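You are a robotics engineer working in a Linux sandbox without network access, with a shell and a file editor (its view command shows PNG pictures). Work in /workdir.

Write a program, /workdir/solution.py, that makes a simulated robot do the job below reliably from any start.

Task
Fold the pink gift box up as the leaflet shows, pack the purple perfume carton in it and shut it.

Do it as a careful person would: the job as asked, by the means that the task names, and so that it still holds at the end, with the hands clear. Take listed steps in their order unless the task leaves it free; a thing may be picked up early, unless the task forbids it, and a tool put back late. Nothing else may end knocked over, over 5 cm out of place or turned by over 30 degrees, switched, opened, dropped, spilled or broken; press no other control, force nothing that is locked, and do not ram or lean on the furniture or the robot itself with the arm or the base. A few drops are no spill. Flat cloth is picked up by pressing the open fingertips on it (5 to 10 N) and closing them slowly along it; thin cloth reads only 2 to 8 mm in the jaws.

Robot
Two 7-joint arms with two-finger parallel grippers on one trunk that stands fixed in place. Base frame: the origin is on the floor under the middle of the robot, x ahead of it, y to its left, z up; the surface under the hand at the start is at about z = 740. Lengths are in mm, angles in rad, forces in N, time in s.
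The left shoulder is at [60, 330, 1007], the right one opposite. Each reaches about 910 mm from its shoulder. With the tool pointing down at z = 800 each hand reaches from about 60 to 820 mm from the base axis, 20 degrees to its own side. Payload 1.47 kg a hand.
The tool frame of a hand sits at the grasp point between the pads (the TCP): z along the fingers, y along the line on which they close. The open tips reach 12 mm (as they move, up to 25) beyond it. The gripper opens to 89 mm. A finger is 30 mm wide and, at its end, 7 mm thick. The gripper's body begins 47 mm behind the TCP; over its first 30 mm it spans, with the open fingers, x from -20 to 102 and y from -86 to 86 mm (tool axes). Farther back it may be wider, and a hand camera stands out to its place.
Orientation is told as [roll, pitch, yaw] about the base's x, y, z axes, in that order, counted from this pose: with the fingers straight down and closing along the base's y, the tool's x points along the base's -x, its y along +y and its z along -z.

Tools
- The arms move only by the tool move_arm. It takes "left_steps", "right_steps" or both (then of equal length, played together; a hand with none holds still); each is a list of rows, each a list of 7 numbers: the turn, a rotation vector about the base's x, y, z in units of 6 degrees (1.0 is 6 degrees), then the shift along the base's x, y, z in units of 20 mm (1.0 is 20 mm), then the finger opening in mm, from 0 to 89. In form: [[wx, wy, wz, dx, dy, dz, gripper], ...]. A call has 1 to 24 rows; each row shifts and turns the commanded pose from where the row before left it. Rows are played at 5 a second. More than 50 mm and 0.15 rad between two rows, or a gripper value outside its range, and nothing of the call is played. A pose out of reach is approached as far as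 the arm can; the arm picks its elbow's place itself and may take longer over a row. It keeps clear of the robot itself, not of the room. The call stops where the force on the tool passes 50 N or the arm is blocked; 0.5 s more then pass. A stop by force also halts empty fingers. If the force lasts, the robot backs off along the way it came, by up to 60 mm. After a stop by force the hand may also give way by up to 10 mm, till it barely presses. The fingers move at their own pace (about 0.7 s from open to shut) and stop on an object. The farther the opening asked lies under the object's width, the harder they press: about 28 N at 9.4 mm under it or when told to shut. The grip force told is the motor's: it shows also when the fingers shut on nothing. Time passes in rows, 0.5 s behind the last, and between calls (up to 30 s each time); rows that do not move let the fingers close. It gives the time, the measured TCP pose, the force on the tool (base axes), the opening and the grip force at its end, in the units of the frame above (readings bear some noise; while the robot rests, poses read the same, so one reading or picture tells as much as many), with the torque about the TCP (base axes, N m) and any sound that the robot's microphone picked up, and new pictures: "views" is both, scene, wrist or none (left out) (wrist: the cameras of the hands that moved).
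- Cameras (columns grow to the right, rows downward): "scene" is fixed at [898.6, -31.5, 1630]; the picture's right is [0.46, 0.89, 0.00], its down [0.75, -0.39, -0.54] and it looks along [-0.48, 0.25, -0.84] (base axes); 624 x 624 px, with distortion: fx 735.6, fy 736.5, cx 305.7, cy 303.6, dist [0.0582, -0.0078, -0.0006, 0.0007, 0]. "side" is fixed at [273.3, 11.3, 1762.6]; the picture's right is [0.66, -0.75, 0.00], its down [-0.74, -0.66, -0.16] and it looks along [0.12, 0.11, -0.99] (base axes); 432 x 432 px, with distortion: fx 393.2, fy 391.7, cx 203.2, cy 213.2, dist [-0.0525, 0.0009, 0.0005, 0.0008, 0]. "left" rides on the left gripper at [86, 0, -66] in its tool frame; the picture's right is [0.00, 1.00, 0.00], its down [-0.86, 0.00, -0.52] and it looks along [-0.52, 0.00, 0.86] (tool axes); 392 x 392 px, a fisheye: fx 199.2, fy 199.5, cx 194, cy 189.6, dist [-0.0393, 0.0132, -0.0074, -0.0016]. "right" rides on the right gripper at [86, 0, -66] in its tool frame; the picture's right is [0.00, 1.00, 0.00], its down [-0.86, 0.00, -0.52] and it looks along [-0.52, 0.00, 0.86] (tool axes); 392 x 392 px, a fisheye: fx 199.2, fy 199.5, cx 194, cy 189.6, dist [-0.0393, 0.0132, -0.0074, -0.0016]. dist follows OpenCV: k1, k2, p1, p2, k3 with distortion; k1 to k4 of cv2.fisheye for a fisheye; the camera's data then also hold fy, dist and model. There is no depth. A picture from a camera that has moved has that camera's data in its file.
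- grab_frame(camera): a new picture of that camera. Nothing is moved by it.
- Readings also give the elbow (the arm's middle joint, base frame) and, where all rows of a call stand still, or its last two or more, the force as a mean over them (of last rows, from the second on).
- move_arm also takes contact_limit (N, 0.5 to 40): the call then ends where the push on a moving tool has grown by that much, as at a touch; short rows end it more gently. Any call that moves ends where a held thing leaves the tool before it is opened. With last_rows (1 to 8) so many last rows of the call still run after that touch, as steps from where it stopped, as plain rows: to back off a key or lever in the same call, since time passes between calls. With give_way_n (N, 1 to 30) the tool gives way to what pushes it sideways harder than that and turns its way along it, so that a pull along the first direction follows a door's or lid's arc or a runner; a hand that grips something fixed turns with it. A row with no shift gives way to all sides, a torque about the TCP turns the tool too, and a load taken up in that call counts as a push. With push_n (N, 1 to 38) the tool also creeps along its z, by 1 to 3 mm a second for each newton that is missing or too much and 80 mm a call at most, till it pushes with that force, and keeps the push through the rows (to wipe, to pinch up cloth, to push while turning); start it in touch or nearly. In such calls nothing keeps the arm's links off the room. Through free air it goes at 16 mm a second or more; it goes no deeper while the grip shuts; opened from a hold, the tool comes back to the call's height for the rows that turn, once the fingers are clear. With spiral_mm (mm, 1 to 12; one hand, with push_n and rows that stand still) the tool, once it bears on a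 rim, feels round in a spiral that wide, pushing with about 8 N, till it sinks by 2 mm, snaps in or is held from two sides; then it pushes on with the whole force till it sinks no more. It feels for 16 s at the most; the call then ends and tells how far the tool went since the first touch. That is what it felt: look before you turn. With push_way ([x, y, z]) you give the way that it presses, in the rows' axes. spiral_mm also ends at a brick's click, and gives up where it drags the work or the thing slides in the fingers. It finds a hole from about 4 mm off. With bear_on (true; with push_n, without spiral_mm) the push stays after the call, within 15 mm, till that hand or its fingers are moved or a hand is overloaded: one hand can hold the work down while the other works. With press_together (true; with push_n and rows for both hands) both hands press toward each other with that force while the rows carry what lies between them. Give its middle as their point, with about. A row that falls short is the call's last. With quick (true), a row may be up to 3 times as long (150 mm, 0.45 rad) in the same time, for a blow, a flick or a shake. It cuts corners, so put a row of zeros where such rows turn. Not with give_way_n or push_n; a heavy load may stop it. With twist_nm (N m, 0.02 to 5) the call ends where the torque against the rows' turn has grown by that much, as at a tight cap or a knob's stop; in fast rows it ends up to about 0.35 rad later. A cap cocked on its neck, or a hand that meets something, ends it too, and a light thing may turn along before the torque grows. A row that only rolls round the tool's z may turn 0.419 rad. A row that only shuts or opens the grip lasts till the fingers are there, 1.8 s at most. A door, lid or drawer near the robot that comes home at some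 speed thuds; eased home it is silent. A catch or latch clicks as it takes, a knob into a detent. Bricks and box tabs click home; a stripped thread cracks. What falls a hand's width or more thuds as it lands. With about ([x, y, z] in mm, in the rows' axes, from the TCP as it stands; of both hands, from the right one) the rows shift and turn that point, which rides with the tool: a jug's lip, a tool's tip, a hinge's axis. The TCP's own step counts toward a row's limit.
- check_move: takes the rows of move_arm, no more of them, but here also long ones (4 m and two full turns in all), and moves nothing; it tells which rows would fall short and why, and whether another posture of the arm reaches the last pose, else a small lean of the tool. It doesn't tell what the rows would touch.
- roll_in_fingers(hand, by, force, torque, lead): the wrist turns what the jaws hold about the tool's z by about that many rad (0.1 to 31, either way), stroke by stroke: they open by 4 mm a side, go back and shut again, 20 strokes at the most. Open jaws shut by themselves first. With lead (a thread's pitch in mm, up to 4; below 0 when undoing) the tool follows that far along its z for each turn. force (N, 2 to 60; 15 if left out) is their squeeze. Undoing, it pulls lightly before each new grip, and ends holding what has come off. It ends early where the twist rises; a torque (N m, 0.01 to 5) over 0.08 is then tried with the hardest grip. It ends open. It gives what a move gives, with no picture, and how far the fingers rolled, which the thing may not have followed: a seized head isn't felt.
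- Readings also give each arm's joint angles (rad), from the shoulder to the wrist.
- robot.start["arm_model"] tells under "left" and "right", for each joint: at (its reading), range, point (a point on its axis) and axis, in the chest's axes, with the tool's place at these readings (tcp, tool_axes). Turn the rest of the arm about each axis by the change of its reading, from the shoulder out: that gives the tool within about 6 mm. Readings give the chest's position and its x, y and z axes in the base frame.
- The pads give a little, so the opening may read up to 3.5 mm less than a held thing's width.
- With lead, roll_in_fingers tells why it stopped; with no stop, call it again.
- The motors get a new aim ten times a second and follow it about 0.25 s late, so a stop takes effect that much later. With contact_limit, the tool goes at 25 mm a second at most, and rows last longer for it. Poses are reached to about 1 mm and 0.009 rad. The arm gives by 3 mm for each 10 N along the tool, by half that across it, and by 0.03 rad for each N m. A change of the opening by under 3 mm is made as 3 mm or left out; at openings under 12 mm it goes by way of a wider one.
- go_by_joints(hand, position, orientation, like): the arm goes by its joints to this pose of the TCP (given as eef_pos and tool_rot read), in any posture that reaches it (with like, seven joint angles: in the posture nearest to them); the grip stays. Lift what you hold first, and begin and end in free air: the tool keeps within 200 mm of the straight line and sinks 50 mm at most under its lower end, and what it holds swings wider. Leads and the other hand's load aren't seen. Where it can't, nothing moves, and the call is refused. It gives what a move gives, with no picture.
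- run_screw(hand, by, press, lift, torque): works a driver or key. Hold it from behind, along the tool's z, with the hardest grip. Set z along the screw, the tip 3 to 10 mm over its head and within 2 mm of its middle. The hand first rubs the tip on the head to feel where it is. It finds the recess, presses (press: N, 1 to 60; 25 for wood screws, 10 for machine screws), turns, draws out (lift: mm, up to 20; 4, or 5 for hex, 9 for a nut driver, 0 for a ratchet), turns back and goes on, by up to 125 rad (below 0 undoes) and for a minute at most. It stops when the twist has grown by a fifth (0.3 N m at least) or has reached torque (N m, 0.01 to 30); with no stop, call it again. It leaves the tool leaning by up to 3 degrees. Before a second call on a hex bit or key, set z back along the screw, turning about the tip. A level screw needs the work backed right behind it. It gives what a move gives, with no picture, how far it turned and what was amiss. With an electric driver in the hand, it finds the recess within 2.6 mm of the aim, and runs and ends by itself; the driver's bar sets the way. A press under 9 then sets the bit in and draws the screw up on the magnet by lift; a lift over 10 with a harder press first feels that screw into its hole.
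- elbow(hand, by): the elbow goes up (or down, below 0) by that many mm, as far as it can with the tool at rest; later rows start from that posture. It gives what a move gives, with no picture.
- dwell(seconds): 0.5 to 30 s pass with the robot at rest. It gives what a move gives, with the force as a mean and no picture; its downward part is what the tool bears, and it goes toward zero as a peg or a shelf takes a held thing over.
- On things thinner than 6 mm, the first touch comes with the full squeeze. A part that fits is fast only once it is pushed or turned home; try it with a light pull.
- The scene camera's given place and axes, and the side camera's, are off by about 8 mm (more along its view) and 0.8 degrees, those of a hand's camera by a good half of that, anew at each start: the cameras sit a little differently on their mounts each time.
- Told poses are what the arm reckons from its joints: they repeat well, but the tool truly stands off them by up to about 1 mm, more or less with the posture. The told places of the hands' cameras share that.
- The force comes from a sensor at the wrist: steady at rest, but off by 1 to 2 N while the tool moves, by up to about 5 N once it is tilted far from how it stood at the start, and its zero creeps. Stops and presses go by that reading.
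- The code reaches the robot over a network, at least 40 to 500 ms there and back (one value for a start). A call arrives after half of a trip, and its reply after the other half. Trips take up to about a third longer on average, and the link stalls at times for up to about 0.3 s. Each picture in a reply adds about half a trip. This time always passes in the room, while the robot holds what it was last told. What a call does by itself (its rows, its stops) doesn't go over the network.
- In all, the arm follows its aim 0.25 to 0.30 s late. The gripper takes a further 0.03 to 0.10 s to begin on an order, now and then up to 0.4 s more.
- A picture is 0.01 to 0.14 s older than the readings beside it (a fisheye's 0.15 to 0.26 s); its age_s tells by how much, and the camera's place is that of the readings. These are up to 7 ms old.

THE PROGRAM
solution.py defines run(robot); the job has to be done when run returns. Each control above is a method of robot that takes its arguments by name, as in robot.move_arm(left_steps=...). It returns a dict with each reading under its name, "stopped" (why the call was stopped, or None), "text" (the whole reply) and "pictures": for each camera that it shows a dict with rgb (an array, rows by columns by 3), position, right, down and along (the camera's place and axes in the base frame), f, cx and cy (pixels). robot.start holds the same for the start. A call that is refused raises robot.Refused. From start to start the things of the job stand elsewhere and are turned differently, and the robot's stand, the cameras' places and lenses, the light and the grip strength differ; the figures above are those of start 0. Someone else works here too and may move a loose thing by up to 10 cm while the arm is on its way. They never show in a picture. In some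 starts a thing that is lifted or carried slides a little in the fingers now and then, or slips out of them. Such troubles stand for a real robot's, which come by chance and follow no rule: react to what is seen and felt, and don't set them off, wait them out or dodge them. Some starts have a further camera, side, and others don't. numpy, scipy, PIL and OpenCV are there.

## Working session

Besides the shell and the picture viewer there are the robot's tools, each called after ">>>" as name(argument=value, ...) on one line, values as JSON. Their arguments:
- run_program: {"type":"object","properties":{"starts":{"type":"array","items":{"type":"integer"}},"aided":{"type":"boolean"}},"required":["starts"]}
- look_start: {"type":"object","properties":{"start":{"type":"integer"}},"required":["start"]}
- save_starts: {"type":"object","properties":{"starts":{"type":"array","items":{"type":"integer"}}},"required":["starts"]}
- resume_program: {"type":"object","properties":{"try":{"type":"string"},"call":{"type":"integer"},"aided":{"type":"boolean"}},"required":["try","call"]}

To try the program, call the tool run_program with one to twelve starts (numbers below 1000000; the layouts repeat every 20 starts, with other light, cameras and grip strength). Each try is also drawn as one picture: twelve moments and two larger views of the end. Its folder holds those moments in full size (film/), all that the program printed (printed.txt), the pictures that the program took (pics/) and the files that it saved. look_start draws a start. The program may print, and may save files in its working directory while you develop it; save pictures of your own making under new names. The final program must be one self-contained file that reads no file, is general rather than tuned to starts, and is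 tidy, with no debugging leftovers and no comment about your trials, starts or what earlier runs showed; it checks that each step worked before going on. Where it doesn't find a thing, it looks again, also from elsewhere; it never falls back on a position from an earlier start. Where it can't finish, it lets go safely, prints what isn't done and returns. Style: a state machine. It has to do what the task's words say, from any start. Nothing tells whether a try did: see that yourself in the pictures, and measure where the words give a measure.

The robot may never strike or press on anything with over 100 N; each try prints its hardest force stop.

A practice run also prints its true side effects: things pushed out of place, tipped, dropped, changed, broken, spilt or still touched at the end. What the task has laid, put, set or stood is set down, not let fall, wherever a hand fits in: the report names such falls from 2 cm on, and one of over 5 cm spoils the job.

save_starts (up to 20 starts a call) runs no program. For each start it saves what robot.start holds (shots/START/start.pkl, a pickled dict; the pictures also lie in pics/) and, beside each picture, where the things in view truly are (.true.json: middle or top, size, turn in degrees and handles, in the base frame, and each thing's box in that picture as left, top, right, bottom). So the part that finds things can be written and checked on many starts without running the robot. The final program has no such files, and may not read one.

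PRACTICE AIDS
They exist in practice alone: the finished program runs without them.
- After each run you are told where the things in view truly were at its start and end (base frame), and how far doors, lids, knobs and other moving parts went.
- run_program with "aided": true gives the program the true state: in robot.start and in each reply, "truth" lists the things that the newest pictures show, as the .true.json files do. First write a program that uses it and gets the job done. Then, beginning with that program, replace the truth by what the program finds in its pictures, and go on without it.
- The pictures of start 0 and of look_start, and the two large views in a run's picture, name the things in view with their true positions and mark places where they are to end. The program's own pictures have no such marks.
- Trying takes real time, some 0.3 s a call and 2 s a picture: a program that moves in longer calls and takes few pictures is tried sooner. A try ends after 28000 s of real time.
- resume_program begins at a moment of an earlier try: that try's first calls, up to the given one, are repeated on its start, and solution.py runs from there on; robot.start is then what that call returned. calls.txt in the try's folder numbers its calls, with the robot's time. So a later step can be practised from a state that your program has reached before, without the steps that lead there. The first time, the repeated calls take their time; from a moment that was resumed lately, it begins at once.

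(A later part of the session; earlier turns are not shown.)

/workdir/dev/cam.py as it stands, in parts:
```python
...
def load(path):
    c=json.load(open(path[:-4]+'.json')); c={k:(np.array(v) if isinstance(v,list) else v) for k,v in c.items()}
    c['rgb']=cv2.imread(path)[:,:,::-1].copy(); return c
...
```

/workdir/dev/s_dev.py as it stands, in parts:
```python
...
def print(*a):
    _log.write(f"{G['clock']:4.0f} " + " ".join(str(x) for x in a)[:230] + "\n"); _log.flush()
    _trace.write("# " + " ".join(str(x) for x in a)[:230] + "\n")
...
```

```bash
cd /workdir && for s in 0 1; do echo; cat runs/063_start$s/log.txt | cut -c1-130 | head -32; done; echo; grep -v "look c" runs/063_start12/log.txt | cut -c1-150
```

```text
   0 == find the things c0 real 0
  52    look c31 (391,222,-70) d[0. 0.] 
  52    carton (378.0, -50.0, 758.0) -135.0 0
  52 == clear the carton away c33 real 52
  84    look c50 (391,222,-70) d[0. 0.] 
  84    carton (378.0, -265.0, 758.0) -135.0 0
  84 == turn the blank c52 real 80
  84 == crease the back wall c52 real 80
  99    look c58 (391,222,-70) d[0. 0.] 
 140    look c76 (388,223,-69) d[-2. -2.] back=12
 140 == raise the lid c76 real 142
 154    look c82 (388,223,-69) d[0. 0.] 
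 186    look c96 (383,215,-69) d[ 6. -8.] back=51
 186 == move to the work place c96 real 188
 194    look c101 (383,215,-69) d[0. 0.] 
 216    look c112 (449,138,-90) d[ 2. -1.] back=66
 216 == fold the back wall c112 real 231
 224    look c117 (440,139,-90) d[-1. -9.] back=60 lid=4
 224 fold the back wall: the box has moved
 233    look c123 (438,141,-88) d[-2. -2.] 
 242    look c128 (437,142,-88) d[-1. -1.] lid=1
 286    stop: stopped in row 13 (right hand): the arm was blocked (forearm on something outside); the commanded pose is now 
 286 looking at the box: the right arm was stopped in row 13 (right hand): the arm was blocked (forearm on something outside); the
 290    stop: stopped in row 4 (right hand): the arm was blocked (forearm on something outside); the commanded pose is now t
 290 looking at the box: the right arm was stopped in row 4 (right hand): the arm was blocked (forearm on something outside); the 
 301    stop: stopped in row 4 (right hand): the arm was blocked (forearm on something outside); the commanded pose is now t
 301 looking at the box: the right arm was stopped in row 4 (right hand): the arm was blocked (forearm on something outside); the 
 301 Not done: fold the back wall, fold the front wall, fold the right ears, fold the left ears, fold the left side, fold the righ

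   0 == find the things c0 real 0
  43    look c31 (429,80,27) d[0. 0.] 
  43    carton (372.0, -173.0, 758.0) 172.0 0
  43 == clear the carton away c33 real 43
  64    look c50 (429,80,27) d[0. 0.] 
  64    carton (372.0, -239.0, 758.0) 172.0 0
  64 == turn the blank c52 real 64
  84    stop: stopped in row 3 (left hand): the held thing left the tool; the commanded pose is now the measured one
  94    look c66 (393,108,-28) d[  8. -10.] 
 116    stop: stopped in row 3 (left hand): the held thing left the tool; the commanded pose is now the measured one
 128    look c81 (396,137,-58) d[6. 5.] 
 156    look c93 (390,134,-64) d[ 6. -1.] 
 156 == crease the back wall c93 real 177
 166    look c99 (390,134,-64) d[0. 0.] 
 201    look c117 (385,138,-64) d[-6. -3.] back=11
 201 == raise the lid c117 real 223
 212    look c123 (385,138,-64) d[0. 0.] 
 235    look c136 (383,134,-64) d[ 3. -4.] back=51
 235 == move to the work place c136 real 261
 240    look c141 (382,135,-64) d[-1. -0.] 
 258    look c152 (466,140,-90) d[-0. -3.] back=66
 258 == fold the back wall c152 real 302
 264    look c157 (462,140,-90) d[-0. -4.] back=62 lid=4
 301    stop: stopped in row 14 (right hand): the arm was blocked (forearm on something outside); the commanded pose is now 
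 301 looking at the box: the right arm was stopped in row 14 (right hand): the arm was blocked (forearm on something outside); the
 305    stop: stopped in row 5 (right hand): the arm was blocked (forearm on something outside); the commanded pose is now t
 305 looking at the box: the right arm was stopped in row 5 (right hand): the arm was blocked (forearm on something outside); the 
 315    stop: stopped in row 6 (right hand): the arm was blocked (forearm on something outside); the commanded pose is now t
 315 looking at the box: the right arm was stopped in row 6 (right hand): the arm was blocked (forearm on something outside); the 
 315 Not done: fold the back wall, fold the front wall, fold the right ears, fold the left ears, fold the left side, fold the righ

   0 == find the things c0 real 0
  32    carton (542.0, -98.0, 758.0) 39.0 0
  32 == clear the carton away c31 real 33
  52    carton (508.0, -249.0, 758.0) 39.0 0
  52 == turn the blank c50 real 55
  66    stop: stopped in row 3 (left hand): the held thing left the tool; the commanded pose is now the measured one
  90    stop: stopped in row 3 (left hand): the held thing left the tool; the commanded pose is now the measured one
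 100 == crease the back wall c77 real 111
 151 == raise the lid c104 real 165
 183 == move to the work place c124 real 199
 205 == fold the back wall c140 real 235
 248 == fold the front wall c166 real 306
 278 fold the front wall: the box has moved
 296 fold the front wall: the finger is not under the front wall
 351 == fold the right ears c242 real 439
 409 == fold the left ears c265 real 501
 447 == fold the left side c286 real 546
 508    stop: stopped in row 5 (left hand): the held thing left the tool; the commanded pose is now the measured one
 552    stop: stopped in row 5 (left hand): the held thing left the tool; the commanded pose is now the measured one
 563    heard: click, click
 573 == fold the right side c359 real 733
 670    stop: stopped in row 5 (right hand): the held thing left the tool; the commanded pose is now the measured one
 674    heard: click, click
 689 == fold the right wing c427 real 920
 731 == fold the left wing c449 real 1004
 769 == fold the tuck flap c468 real 1073
 804 == pack the carton c488 real 1143
 830    carton (501.0, 144.0, 761.0) 96.0 0
 830 == shut the lid c511 real 1175
 838    stop: stopped in row 18 (left hand): the force on the tool passed its limit at 54 N (the readings are from after the
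 838 shut the lid: the left arm was stopped in row 18 (left hand): the force on the tool passed its limit at 54 N (the readings are from after the sto
 844 Done: the box is folded up, packed and shut.
```

```bash
cd /workdir && grep -E "^c(12[2-9]|13[0-2]) " runs/063_start3/trace.txt | cut -c1-150; echo; grep -E "^c(48[5-9]|49[0-9]|50[0-9]|51[0-2]) " runs/063_start3/trace.txt | cut -c1-150; echo;  grep -E "^c(50[5-9]|51[0-5]) " runs/063_start12/trace.txt | cut -c1-150; echo; grep -E "^c(13[2-9]|14[0-3]) " runs/063_start0/trace.txt | cut -c1-150
```

```text
c125 192.2 pinch_lid/travel l [-115.4  131.2  175.7] F[ 0.3  1.4 -0.7] w60.0 q[-11  42  -3  74  45  98  81] | o [219.8 -56.6 199.1] F[ 0.4  0.3 -0.3]
c126 193.8 fold_back_wall/pinch_lid l [-64.7 114.9 138. ] F[ 0.3  1.2 -0.6] w60.0 q[-6 39 -1 85 47 89 78] | o [219.9 -56.6 199.2] F[ 0.5  0.3 -0.5]
c127 195.5 pinch_lid/pinch l [-61.5 113.1 135.3] F[0.8 1.4 1.3] w3.1 q[-6 39 -1 85 47 89 78] | o [219.9 -56.6 199.2] F[ 0.4 -0.1 -0.4]
c130 199.2 fold_back_wall/swing_lid l [-63.4 -57.7  96.8] F[-0.1 -1.5  6.2] w3.6 q[ -8  -4  -3 163 103  59 -36] | o [219.9 -56.8 199.3] F[ 0.1  0.3 -0
c131 203.5 fold_back_wall/travel r [ 48.3  50.1 132.2] F[0.2 0.1 0.1] w0.0 q[ 54  47 -29  64  32  83 115] | o [-63.5 -57.7  96.5] F[-0.4 -1.2  5.4]
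c132 204.3 travel/arrive r [ 48.5  49.7 131.9] F[ 0.5 -0.2 -0.3] w0.0 q[ 54  47 -29  64  32  82 115] | o [-63.5 -57.7  96.5] F[-0.5 -1.1  5.3]

c485 795.8 pack_carton/set_carton_down r [-0.8 -5.8 23.2] F[ 0.6  0.2 -0.2] w59.5 q[ 34  48  19  80 -17  55 -41] | o [-226.   -32.   200.4] F[0.6 0.1 
c486 797.4 <module>/pack_carton r [ -0.7 -36.4 153.4] F[0.6 0.4 0.2] w59.5 q[ 33  34  22  81 -13  67 -41] | o [-225.9  -32.   200.5] F[0.5 0.  0.5]
c487 799.9 rest/travel r [210.  -85.5 199.4] F[ 0.6  0.2 -0.1] w0.0 q[   3   -2   29  120    1   62 -148] | o [-226.   -32.1  200.5] F[0.5 0.2 0.6]
c492 803.5 shut_lid/travel l [ 29.2  74.6 210.4] F[0.9 0.4 0.4] w88.8 q[-15  28  42  88  -9  74 125] | o [211.  -86.5 199.4] F[ 0.5  0.3 -0.1]
c493 806.0 <module>/shut_lid l [ 30.9  73.5 140.9] F[0.5 0.  0.3] w88.8 q[-15  32  42  95 -12  65 126] | o [211.  -86.5 199.4] F[ 0.5  0.2 -0.3]
c494 810.4 <module>/shut_lid l [ 30.  -43.2 106.7] F[-3.1  0.4 17.6] w90.5 q[-21  20  47 117  -2  58 125] | o [210.9 -86.8 199.5] F[ 0.9  0.6 -0.5]
c495 811.2 shut_lid/arrive l [ 30.  -43.3 106.6] F[-2.9  0.5 17.5] w90.5 q[-21  20  47 117  -2  58 125] | o [210.9 -86.8 199.5] F[ 0.5  0.2 -0.4]
c496 814.1 shut_lid/travel r [148.8  87.4 110. ] F[0.9 0.5 0. ] w0.0 q[  6  41  13  85  42  63 -16] | o [ 30.3 -44.2 106.7] F[-2.6 -0.6 17.6]
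c497 816.7 <module>/shut_lid r [18.9 82.7 40.2] F[ 0.3  0.1 -0.3] w0.0 q[ 19  54  15  76  44  52 -12] | o [ 30.3 -44.2 106.7] F[-2.5 -0.5 17.5]
c498 818.4 <module>/shut_lid r [18.1 68.1 40. ] F[0.5 0.3 0. ] w0.0 q[ 19  51  15  81  45  50 -13] | o [ 30.4 -44.2 106.7] F[-2.3 -0.4 17.4]
c499 820.4 <module>/shut_lid l [ 29.6 -39.5  88.5] F[ 0.1 -0.7  4.2] w71.2 q[-19  26  45 113  -3  62 125] | o [18.3 68.5 39.7] F[ 0.9  0.7 -0.2]
c500 821.8 shut_lid/arrive l [ 30.1 -38.9  87.7] F[1.8 2.7 4.2] w64.3 q[-19  26  45 112  -3  62 125] | o [18.3 68.5 39.6] F[ 0.6  0.4 -0.5]
c501 822.6 shut_lid/arrive l [ 30.1 -38.9  87.7] F[1.7 2.6 4.3] w64.3 q[-19  26  45 112  -3  62 125] | o [18.3 68.5 39.6] F[ 0.8  0.5 -0.2]
c502 825.8 <module>/shut_lid l [ 30.  -26.3  92.9] F[0.2 1.3 2.8] w54.8 q[-22  13  48 127  -6  43 127] | o [18.3 68.5 39.6] F[ 0.8  0.6 -0.2]
c503 828.3 <module>/shut_lid l [ 29.8 -16.   91.8] F[ 0.2  0.2 -1.9] w40.0 q[-20   9  47 132 -10  33 130] | o [18.3 68.6 39.6] F[0.6 0.4 0. ]
c504 830.7 <module>/shut_lid l [ 30.8 -21.4  78.7] F[-3.4 -2.  17.2] w40.8 q[  2   4  22 143 -58  12 176] | o [18.2 68.3 39.8] F[ 0.8  0.4 -0.5]
c505 832.7 <module>/shut_lid l [ 30.5 -40.9  78.7] F[-2.1 -1.6 15.8] w72.5 q[ -3   4  32 144 -22  17 145] | o [18.3 68.3 39.8] F[ 0.7  0.4 -0.7]
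c506 835.6 <module>/shut_lid l [ 30.9 -34.2  79. ] F[-9.9 -0.6 44.5] w75.1 q[ -4   6  32 140 -15  21 139] | o [18.1 67.9 40.1] F[ 0.7  0.6 -0.2]
c507 838.0 <module>/shut_lid r [146.7  87.9 108.8] F[ 1.   0.5 -0.4] w0.0 q[  7  41  13  85  43  63 -16] | o [ 31.2 -34.3  78.8] F[-8.8 -0.3 43.8]
c508 841.7 rest/travel r [210.7 -85.7 199.7] F[ 1.1  0.4 -0.4] w0.0 q[   4   -2   29  119    1   62 -148] | o [ 31.9 -34.7  78.7] F[-7.4 -0.4 43. ]
c509 844.1 <module>/shut_lid l [ 29.7 -36.5  88. ] F[0.6 0.4 0.7] w68.8 q[ -8   5  36 137  -5  29 128] | o [210.8 -84.7 199.7] F[ 0.9  0.3 -0.2] STOP 
c510 844.9 <module>/shut_lid l [ 29.6 -31.3  95.2] F[ 0.5 -0.1  0.4] w70.0 q[ -8   5  35 136  -4  30 127] | o [210.9 -84.6 199.7] F[ 0.9  0.2 -0.4]
c511 846.0 <module>/shut_lid l [ -0.2 -31.  164.9] F[ 0.2 -0.2 -0.4] w70.0 q[-10  -8  34 135   8  42 115] | o [210.8 -84.6 199.8] F[ 0.9  0.1 -0.1]
c512 847.8 rest/travel l [-226.8  -33.3  200. ] F[ 0.9 -0.2 -2.6] w2.9 q[-31 -17  24 133   8  63 169] | o [210.7 -84.6 199.7] F[ 0.6  0.3 -0.2]

c505 826.6 pack_carton/set_carton_down r [-1.1 -5.4 22.2] F[-0.8 -0.1  0. ] w59.5 q[ 37  48  14  79 -12  54 -43] | o [-224.4  -36.2  201. ] F[-0.5  0.
c506 828.2 <module>/pack_carton r [ -0.3 -35.6 152.5] F[-0.5 -0.3  0.3] w59.5 q[ 37  34  16  80 -10  67 -42] | o [-224.3  -36.3  201. ] F[-0.7  0.4 -0
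c507 830.0 rest/travel r [212.2 -82.5 199.8] F[-0.7  0.1  0. ] w0.0 q[  10   -1   23  119    1   62 -147] | o [-224.2  -36.2  200.9] F[-0.5  0.8 -0.8]
c512 832.3 shut_lid/travel l [ 30.1  74.9 210.2] F[-0.6  0.5 -1.3] w88.8 q[ 10  23   9  87   6  75 114] | o [212.5 -83.6 199.9] F[-1.  -0.2  0.3]
c513 833.9 <module>/shut_lid l [ 29.4  74.  141. ] F[-0.5  0.4 -1. ] w88.8 q[ 11  26   9  95   5  64 113] | o [212.2 -83.6 199.9] F[-0.7 -0.1  0.2]
c514 838.0 <module>/shut_lid l [ 32.  -16.  144.1] F[-0.6  0.5  1.5] w88.8 q[ 13  10  10 117   8  56 116] | o [212.6 -83.4 199.2] F[-0.4 -0.4  0.2] ST
c515 839.4 <module>/free_hands l [ 31.9 -16.2 144. ] F[0.5 1.  2.7] w88.8 q[ 13  10  10 116   9  57 116] | o [212.3 -83.5 199.8] F[-0.7 -0.   0.3]

c132 256.0 <module>/fold_back_wall r [30.6 17.8 36.4] F[0.9 5.1 4.8] w0.0 q[ 70  45 -34  88  39  65 110] | o [-62.8 -59.4  95.4] F[-2.2 -2.8  3.1]
c133 258.1 fold_back_wall/swing_lid l [-62.9 -74.6  72.9] F[-3.1 -2.3  8.8] w3.5 q[-23  -1   4 176 108  71 -64] | o [30.9 15.4 33.6] F[1.4 2.7 1.5]
c134 259.9 <module>/fold_back_wall r [30.5 13.3 30.1] F[2.6 4.6 9.6] w0.0 q[ 70  45 -34  89  39  64 110] | o [-63.  -76.   71.5] F[-2.9 -3.3  6.2]
c135 264.4 press_down/push r [30.2  8.9 19.9] F[ 0.1  6.5 22.5] w0.0 q[ 71  44 -34  91  40  61 109] | o [-62.8 -78.5  66.8] F[-2.1 -2.8 -4.4]
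c136 268.5 <module>/fold_back_wall r [ 92.5  47.1 141. ] F[ 0.5 -0.1  0. ] w0.0 q[ 65  34 -38  86  31  77 109] | o [-62.3 -75.1  70.8] F[-0.9  0.   2.
c137 269.7 fold_back_wall/arrive r [ 92.5  47.2 141.2] F[0.2 0.1 0. ] w0.0 q[ 65  34 -38  86  31  77 109] | o [-62.3 -75.1  70.7] F[-0.9 -0.2  2.4]
c138 271.7 <module>/fold_back_wall r [259.2  -0.4 219. ] F[ 0.3  0.3 -0.1] w0.0 q[ 81 -10 -49 121  -8  65 123] | o [-62.2 -75.2  70.8] F[-1.1 -0.7  2.
c139 275.1 fold_back_wall/swing_lid l [-61.9  53.9 148.2] F[-0.8  0.   1.5] w2.9 q[-19   5  12 131  56  65  50] | o [259.7   0.3 219.7] F[0.2 0.1 0. ]
c140 276.9 fold_back_wall/release_lid l [-63.4  53.5 148.5] F[-0.7  0.5  0.4] w49.6 q[-19   5  12 132  56  65  50] | o [259.7   0.3 219.7] F[ 0.4  0.2
c141 279.1 fold_back_wall/release_lid l [-118.2   54.9  195.8] F[-0.8  0.3  0.5] w49.6 q[-23   2   7 127  50  75  52] | o [259.7   0.3 219.7] F[ 0.3 -
c142 281.3 rest/travel l [-222.   -39.4  199.1] F[-0.1  0.2  0.2] w0.0 q[-42 -32  32 143  18  66 159] | o [259.7   0.2 219.8] F[ 0.2 -0.1 -0.2]
c143 286.4 rest/travel r [231.5 -32.6 209.7] F[ 0.3  0.1 -0.1] w0.0 q[105 -24 -63 126 -24  66 -30] | o [-221.1  -39.7  199.4] F[-0.6  0.1  0.1] STOP s
```

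```bash
cd /workdir && sed -n '/^def shut/,$p' dev/p.py | cut -c1-220 | head -50; cat runs/061*/log.txt | cut -c1-200 | tail -22
```

```text
def shut(g, h):
    s = SIDE[h]
    def rear(b, gam, op):
        m = b - op / 2 * V(cd(gam), sd(gam))
        return g.pose((-s * 15, *m), V(0, sd(gam), -cd(gam)) * cd(6) - X * s * sd(6), (s, 0, 0), op, off=(15, 0, 0))
    def vee(phi, t, r=27, d=38):
        b = on_lid(phi, d); u = b - on_tuck(phi, t, r)
        return rear(b, np.degrees(np.arctan2(u[1], u[0])), float(round(np.linalg.norm(u))))
    S = lambda tag: state(g, h, tag, "lid", "tuck flap", "left lid wing", "right lid wing", "front wall")
    phi = g.parts["lid"]["now"]; b = on_lid(phi, 5, 18)
    g.go(h, rear(b + V(0, 70), -8, 89)); g.play(**{h: rear(b, -8, 89)}, mm=20, settle=1); S("behind")
    for a0, a1 in ((phi, 30), (30, 66)):
        g.play(**{h: [rear(on_lid(a, np.interp(a, (-20, 10, 40), (5, 22, 38))), np.interp(a, (20, 57), (-8, -17)), 89) for a in np.linspace(a0, a1, 10)[1:]]}, settle=1); S(f"lid {a1}")
    z = lean(45, 10); x = (0, 1, 0); Bp = lambda d: touch(g, V(18, 53.5, 40) + d, Y, z, x)
    g.go("right", Bp(V(130, 20, 70))); g.play(right=Bp(V(0, 14, 0)), mm=25); g.play(right=Bp(V(0, 0, 0)), mm=4, settle=1); g.say("bumper")
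    g.play(**{h: [rear(on_lid(66, 38), -17, op) for op in (80, 71, 61)]}, settle=2); S("narrow")
    def more(pose, d): return (pose[0] + g.B @ Y * d, pose[1], pose[2])
    for a0, a1 in (((66, 40, 0), (58, 75, 2)), ((58, 75, 2), (54, 114, 4))):
        g.play(**{h: [more(vee(a, t), d) for a, t, d in np.linspace(a0, a1, 7)[1:]]}, settle=2, loaded=True); S(f"tuck {a1}"); g.say("")
    g.play(**{h: [more(vee(a, t), 4) for a, t in np.linspace((54, 114), (73, 112), 8)[1:]]}, settle=1, loaded=True); S("entered")
    g.play(**{h: [rear(on_lid(72, 38), gam, float(round(op))) for gam, op in np.linspace((24, 43), (15, 70), 6)[1:]]}, settle=2, loaded=True); S("opened")
    g.play(**{h: [rear(on_lid(a, 38), gam, 70) for a, gam in np.linspace((72, 15), (86, 8), 6)[1:]]}, settle=1, loaded=True); S("86")
    g.play(**{h: [rear(on_lid(a, 38), 8, 70) for a in (88, 90, 92, 94)]}, settle=2, loaded=True); S("94")
    g.play(right=[Bp(V(0, 14, 0)), Bp(V(130, 20, 70))]); g.go("right", rest(g, "right"))
    g.play(**{h: [rear(on_lid(a, 38), 8, 70) for a in np.linspace(90, 50, 12)]}, settle=2); S("released")
    g.play(**{h: g.shift(h, (s * 30, 0, 70))}); g.go(h, rest(g, h))
low       [-0.5 -6.  28.3] F [ 0.7  0.8 -2.5] other [0.8 0.1 0.4] [-29.0] [0. 0. 1.] -86.0 0
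   STOPPED: stopped in row 4 (right hand): the force on the tool changed by as much as was asked; the commanded pose now l
set       [-0.8 -6.3 21.1] F [ 0.8  0.5 -2.3] other [0.9 0.1 0.4] [-29.0] [-0.9  1.1  1. ] -86.0 0
open      [-0.8 -6.5 22.4] F [ 0.8 -0.1 -0.3] other [0.8 0.1 0.3] [-29.0] [-0.9  1.1  1. ] -86.0 0
  > packed BW=90 FW=90 LIW=86 LLW=95 LOW=90 LWT=94 lid=-29 RFE=90 RIW=86 RLW=96 ROW=90 RWT=93 TF=46 box (array([-0.9,  1.1,  1. ]), -86.0, 0)
[ 0.5 -7.1 21. ]
behind    [ 29.8  74.2 140.6] F [0.9 0.6 0.5] other [ 0.5  0.3 -0.3] [-29.0, 46.2, 95.1, 96.5, 90.2] [0. 0. 1.] -86.0 0
lid 30    [ 29.7 -24.3 127.9] F [0.8 1.8 2. ] other [ 0.5 -0.  -0.2] [25.8, 46.1, 95.0, 96.5, 90.2] [-0.1 -1.   1. ] -87.0 0
lid 66    [ 29.7 -47.9  97.6] F [1.3 1.3 3.4] other [ 0.6  0.3 -0.1] [62.9, 46.0, 95.0, 96.5, 90.2] [-0.1 -1.   1. ] -87.0 0
bumper         t=971 L tip[ 29.7 -47.9  97.7] F[0.6 0.7 2.6] w89.2 R tip[17.  68.5 39.5] F[ 0.7  0.4 -0.8] w0.0
narrow    [ 30.2 -36.   93.4] F [0.6 0.5 2. ] other [ 0.8  0.4 -0.3] [59.6, 46.0, 95.0, 96.5, 90.2] [ 1.4 -9.1  1. ] -91.0 0
tuck (58, 75, 2) [ 29.7 -27.2  93.5] F [ 1.  -2.8  2.4] other [ 0.6  2.9 -0.6] [61.5, 61.2, 95.0, None, 90.2] [-2.   0.1  1. ] -88.0 0
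               t=976 L tip[ 29.7 -27.2  93.5] F[ 1.  -2.8  2.4] w54.4 R tip[17.3 69.  39.6] F[ 0.6  2.9 -0.6] w0.0
tuck (54, 114, 4) [ 31.1 -17.5  94.1] F [ 1.1 -8.1  5. ] other [-0.6  7.3 -0.4] [59.5, 110.7, 95.0, None, 90.2] [-0.9  2.1  1. ] -88.0 0
               t=978 L tip[ 31.1 -17.5  94.1] F[ 1.1 -8.1  5. ] w40.4 R tip[18.  71.9 39.7] F[-0.6  7.3 -0.4] w0.0
entered   [ 31.2 -26.5  67. ] F [ 1.1 -5.8  1.7] other [-0.   6.7 -0.3] [77.9, 111.1, 95.0, None, 90.2] [-0.8  3.1  1. ] -88.0 0
opened    [ 29.1 -42.7  68.8] F [0.2 0.7 0.1] other [ 0.4  0.7 -0.5] [77.7, 99.2, 95.0, None, 90.1] [-3.2 -2.8  1. ] -89.0 0
86        [ 29.7 -46.3  57.9] F [ 0.3 -0.1  3.4] other [ 0.6  0.7 -0.4] [83.7, 95.3, 95.0, None, 90.1] [-3.2 -2.8  1. ] -89.0 0
94        [ 29.8 -45.8  49.4] F [0.1 0.2 4.3] other [ 0.4  0.4 -0.4] [91.5, 88.0, 95.0, None, 89.7] [-3.2 -2.8  1. ] -89.0 0
released  [ 29.9 -29.8  94.5] F [0.5 0.6 0.4] other [ 0.3 -0.3 -0.6] [91.5, 88.0, 95.0, 96.5, 89.7] [-3.2 -2.8  1. ] -89.0 0
   OFF left 4.7 0.094
  > shut BW=91 FW=90 LFE=90 LIW=86 LLW=95 LOW=90 LWT=94 lid=92 RIW=86 RLW=96 ROW=90 RWT=93 TF=88 box (array([-3.2, -2.8,  1. ]), -89.0, 0)
```

View /workdir/runs/063_start12/film.png

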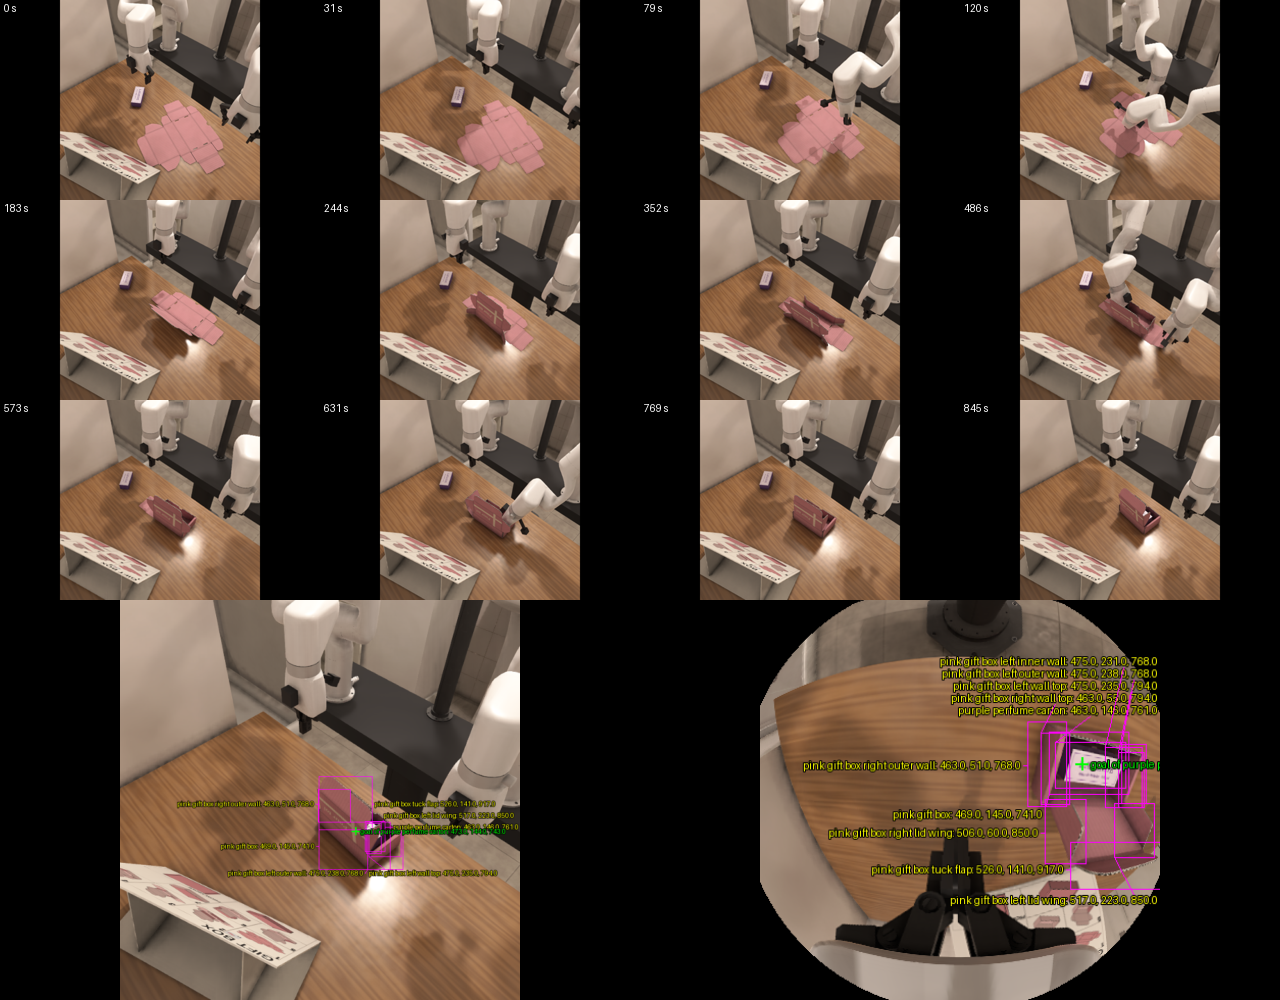

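```bash
cd /workdir && python3 - <<'E'
import json,numpy as np
for i in range(20):
    T={}
    for c in ('scene','side','left','right'):
        try:
            for t in json.load(open(f'/workdir/shots/{i}/pics/000_{c}.true.json'))['things']: T[t['name']]=t
        except Exception as e: pass
    l=T.get('gift box leaflet')
    if i==0: print(l); print([k for k in T if 'pink' not in k])
    if l: print(i,l['centre'],l['yaw'],l.get('size'),end=' | ')
E
echo; sed -n 1,60p dev/geo.py | cut -c1-200
```

```text
None
['purple perfume carton']
1 [738.0, 8.0, 873.0] -108.0 [420.0, 193.0, 265.0] | 2 [857.0, 274.0, 873.0] -107.0 [420.0, 193.0, 265.0] | 6 [756.0, 103.0, 873.0] -107.0 [420.0, 193.0, 265.0] | 
import numpy as np, cv2
from scipy.spatial.transform import Rotation as Rot
import sys; sys.path.insert(0,'/workdir/dev')
exec(open('/workdir/dev/lib.py').read().split('class Rig')[0])
def sd(a): return np.sin(np.radians(a))
def cd(a): return np.cos(np.radians(a))
def lean(x=0, y=0): return unit(V(-np.tan(np.radians(x)), -np.tan(np.radians(y)), -1))
def rect(x0,x1,y0,y1): return [(x0,y0),(x1,y0),(x1,y1),(x0,y1)]
# name: parent, hinge point, outward direction, outline
PAN={'base':(None,None,None,rect(-93,93,-54,54)),
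 'front':('base',(0,-54),(0,-1),rect(-90,90,-107.3,-54)),
 'back':('base',(0,54),(0,1),rect(-90,90,54,107)),
 'lid':('back',(0,107),(0,1),rect(-82,82,107,211.6)),
 'tuck':('lid',(0,211.6),(0,1),[(-82,211.6),(82,211.6),(82,245),(70,258),(-70,258),(-82,245)])}
for s,n in((-1,'L'),(1,'R')):
    for t,w in((-1,'front'),(1,'back')):
        PAN[n+w+'ear']=(w,(s*90,0),(s,0),[(s*a,t*b) for a,b in[(90,57),(135,57),(139.5,62),(139.5,89.5),(115,104),(90,105)]])
    PAN[n+'wing']=('lid',(s*82,0),(s,0),[(s*a,b) for a,b in[(82,112),(100,116),(114,127),(123,141),(126.7,157),(126.7,190),(82,208)]])
    PAN[n+'A']=('base',(s*93.2,0),(s,0),rect(s*93.2,s*146.3,-55.5,55.5))
    PAN[n+'B']=(n+'A',(s*146.3,0),(s,0),rect(s*146.3,s*153.2,-52,52))
    PAN[n+'C']=(n+'B',(s*153.2,0),(s,0),[(s*153.2,-51.3),(s*204.6,-48.5),(s*204.6,48.5),(s*153.2,51.3)])
def place(ang):
    T={'base':(np.eye(3),np.zeros(3))}
    for n,(p,h,o,_) in PAN.items():
        if p is None: continue
        R=rot(np.cross(V(*o,0),Z),ang.get(n,0)); h=V(*h,1.5); A,t=T[p]
        T[n]=(A@R,t+A@(h-R@h))
    return T
def hand(op):
    """Surface points; origin at the middle of the tips, tool axes."""
    P=[]
    def slab(b0,b1,x0,x1,f,step=4):
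        for b in np.linspace(b0,b1,int((b1-b0)/step)+2):
            y0,y1=f(b)
            for x in np.linspace(x0,x1,int((x1-x0)/step)+2): P.extend([(x,y0,-b),(x,y1,-b)])
            for y in np.linspace(y0,y1,int(abs(y1-y0)/step)+2):
                P.extend([(x0,y,-b),(x1,y,-b)])
                if b in(b0,b1): P.extend((x,y,-b) for x in np.linspace(x0,x1,int((x1-x0)/step)+2))
    r=reach(op)
    for s in(-1,1):
        slab(0,7,-15,15,lambda b:(s*op/2,s*(op/2+4.5+6*b/7)),3)
        slab(7,36,-15,15,lambda b:(s*op/2,s*(op/2+10.5)))
        slab(36,65,-16,16,lambda b:(s*op/2,s*(op/2+12+29*(b-36)/29)))
        slab(65,r+90,-18,18,lambda b:(0,s*np.interp(b,[65,r+90],[op/2+41,52])),6)
    slab(r+47,r+77,-20,20,lambda b:(-52,52),8); slab(r+77,r+230,-40,40,lambda b:(-52,52),10)
    slab(r+47,r+100,58,102,lambda b:(-22,22),8); slab(r+90,r+125,30,100,lambda b:(-22,22),10)
    return np.array(P)
_H={}
def cloud(tip,z,x,op=0,skip=0):
    if op not in _H: _H[op]=hand(op)
    H=_H[op]; H=H[H[:,2]<=-skip]
    return H@frame(z,x).T+V(*tip)
def polydist(Q,poly):
    poly=np.array(poly,float); a=poly; b=np.roll(poly,-1,0); d=b-a
    w=Q[:,None]-a; t=np.clip((w*d).sum(-1)/(d*d).sum(-1),0,1)
    e=np.linalg.norm(w-t[...,None]*d,axis=-1).min(1)
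    c=d[:,0]*w[...,1]-d[:,1]*w[...,0]
    return np.where((c>=0).all(1)|(c<=0).all(1),0,e)
def clear(P,ang,names=None):
    T=place(ang); out={}
```

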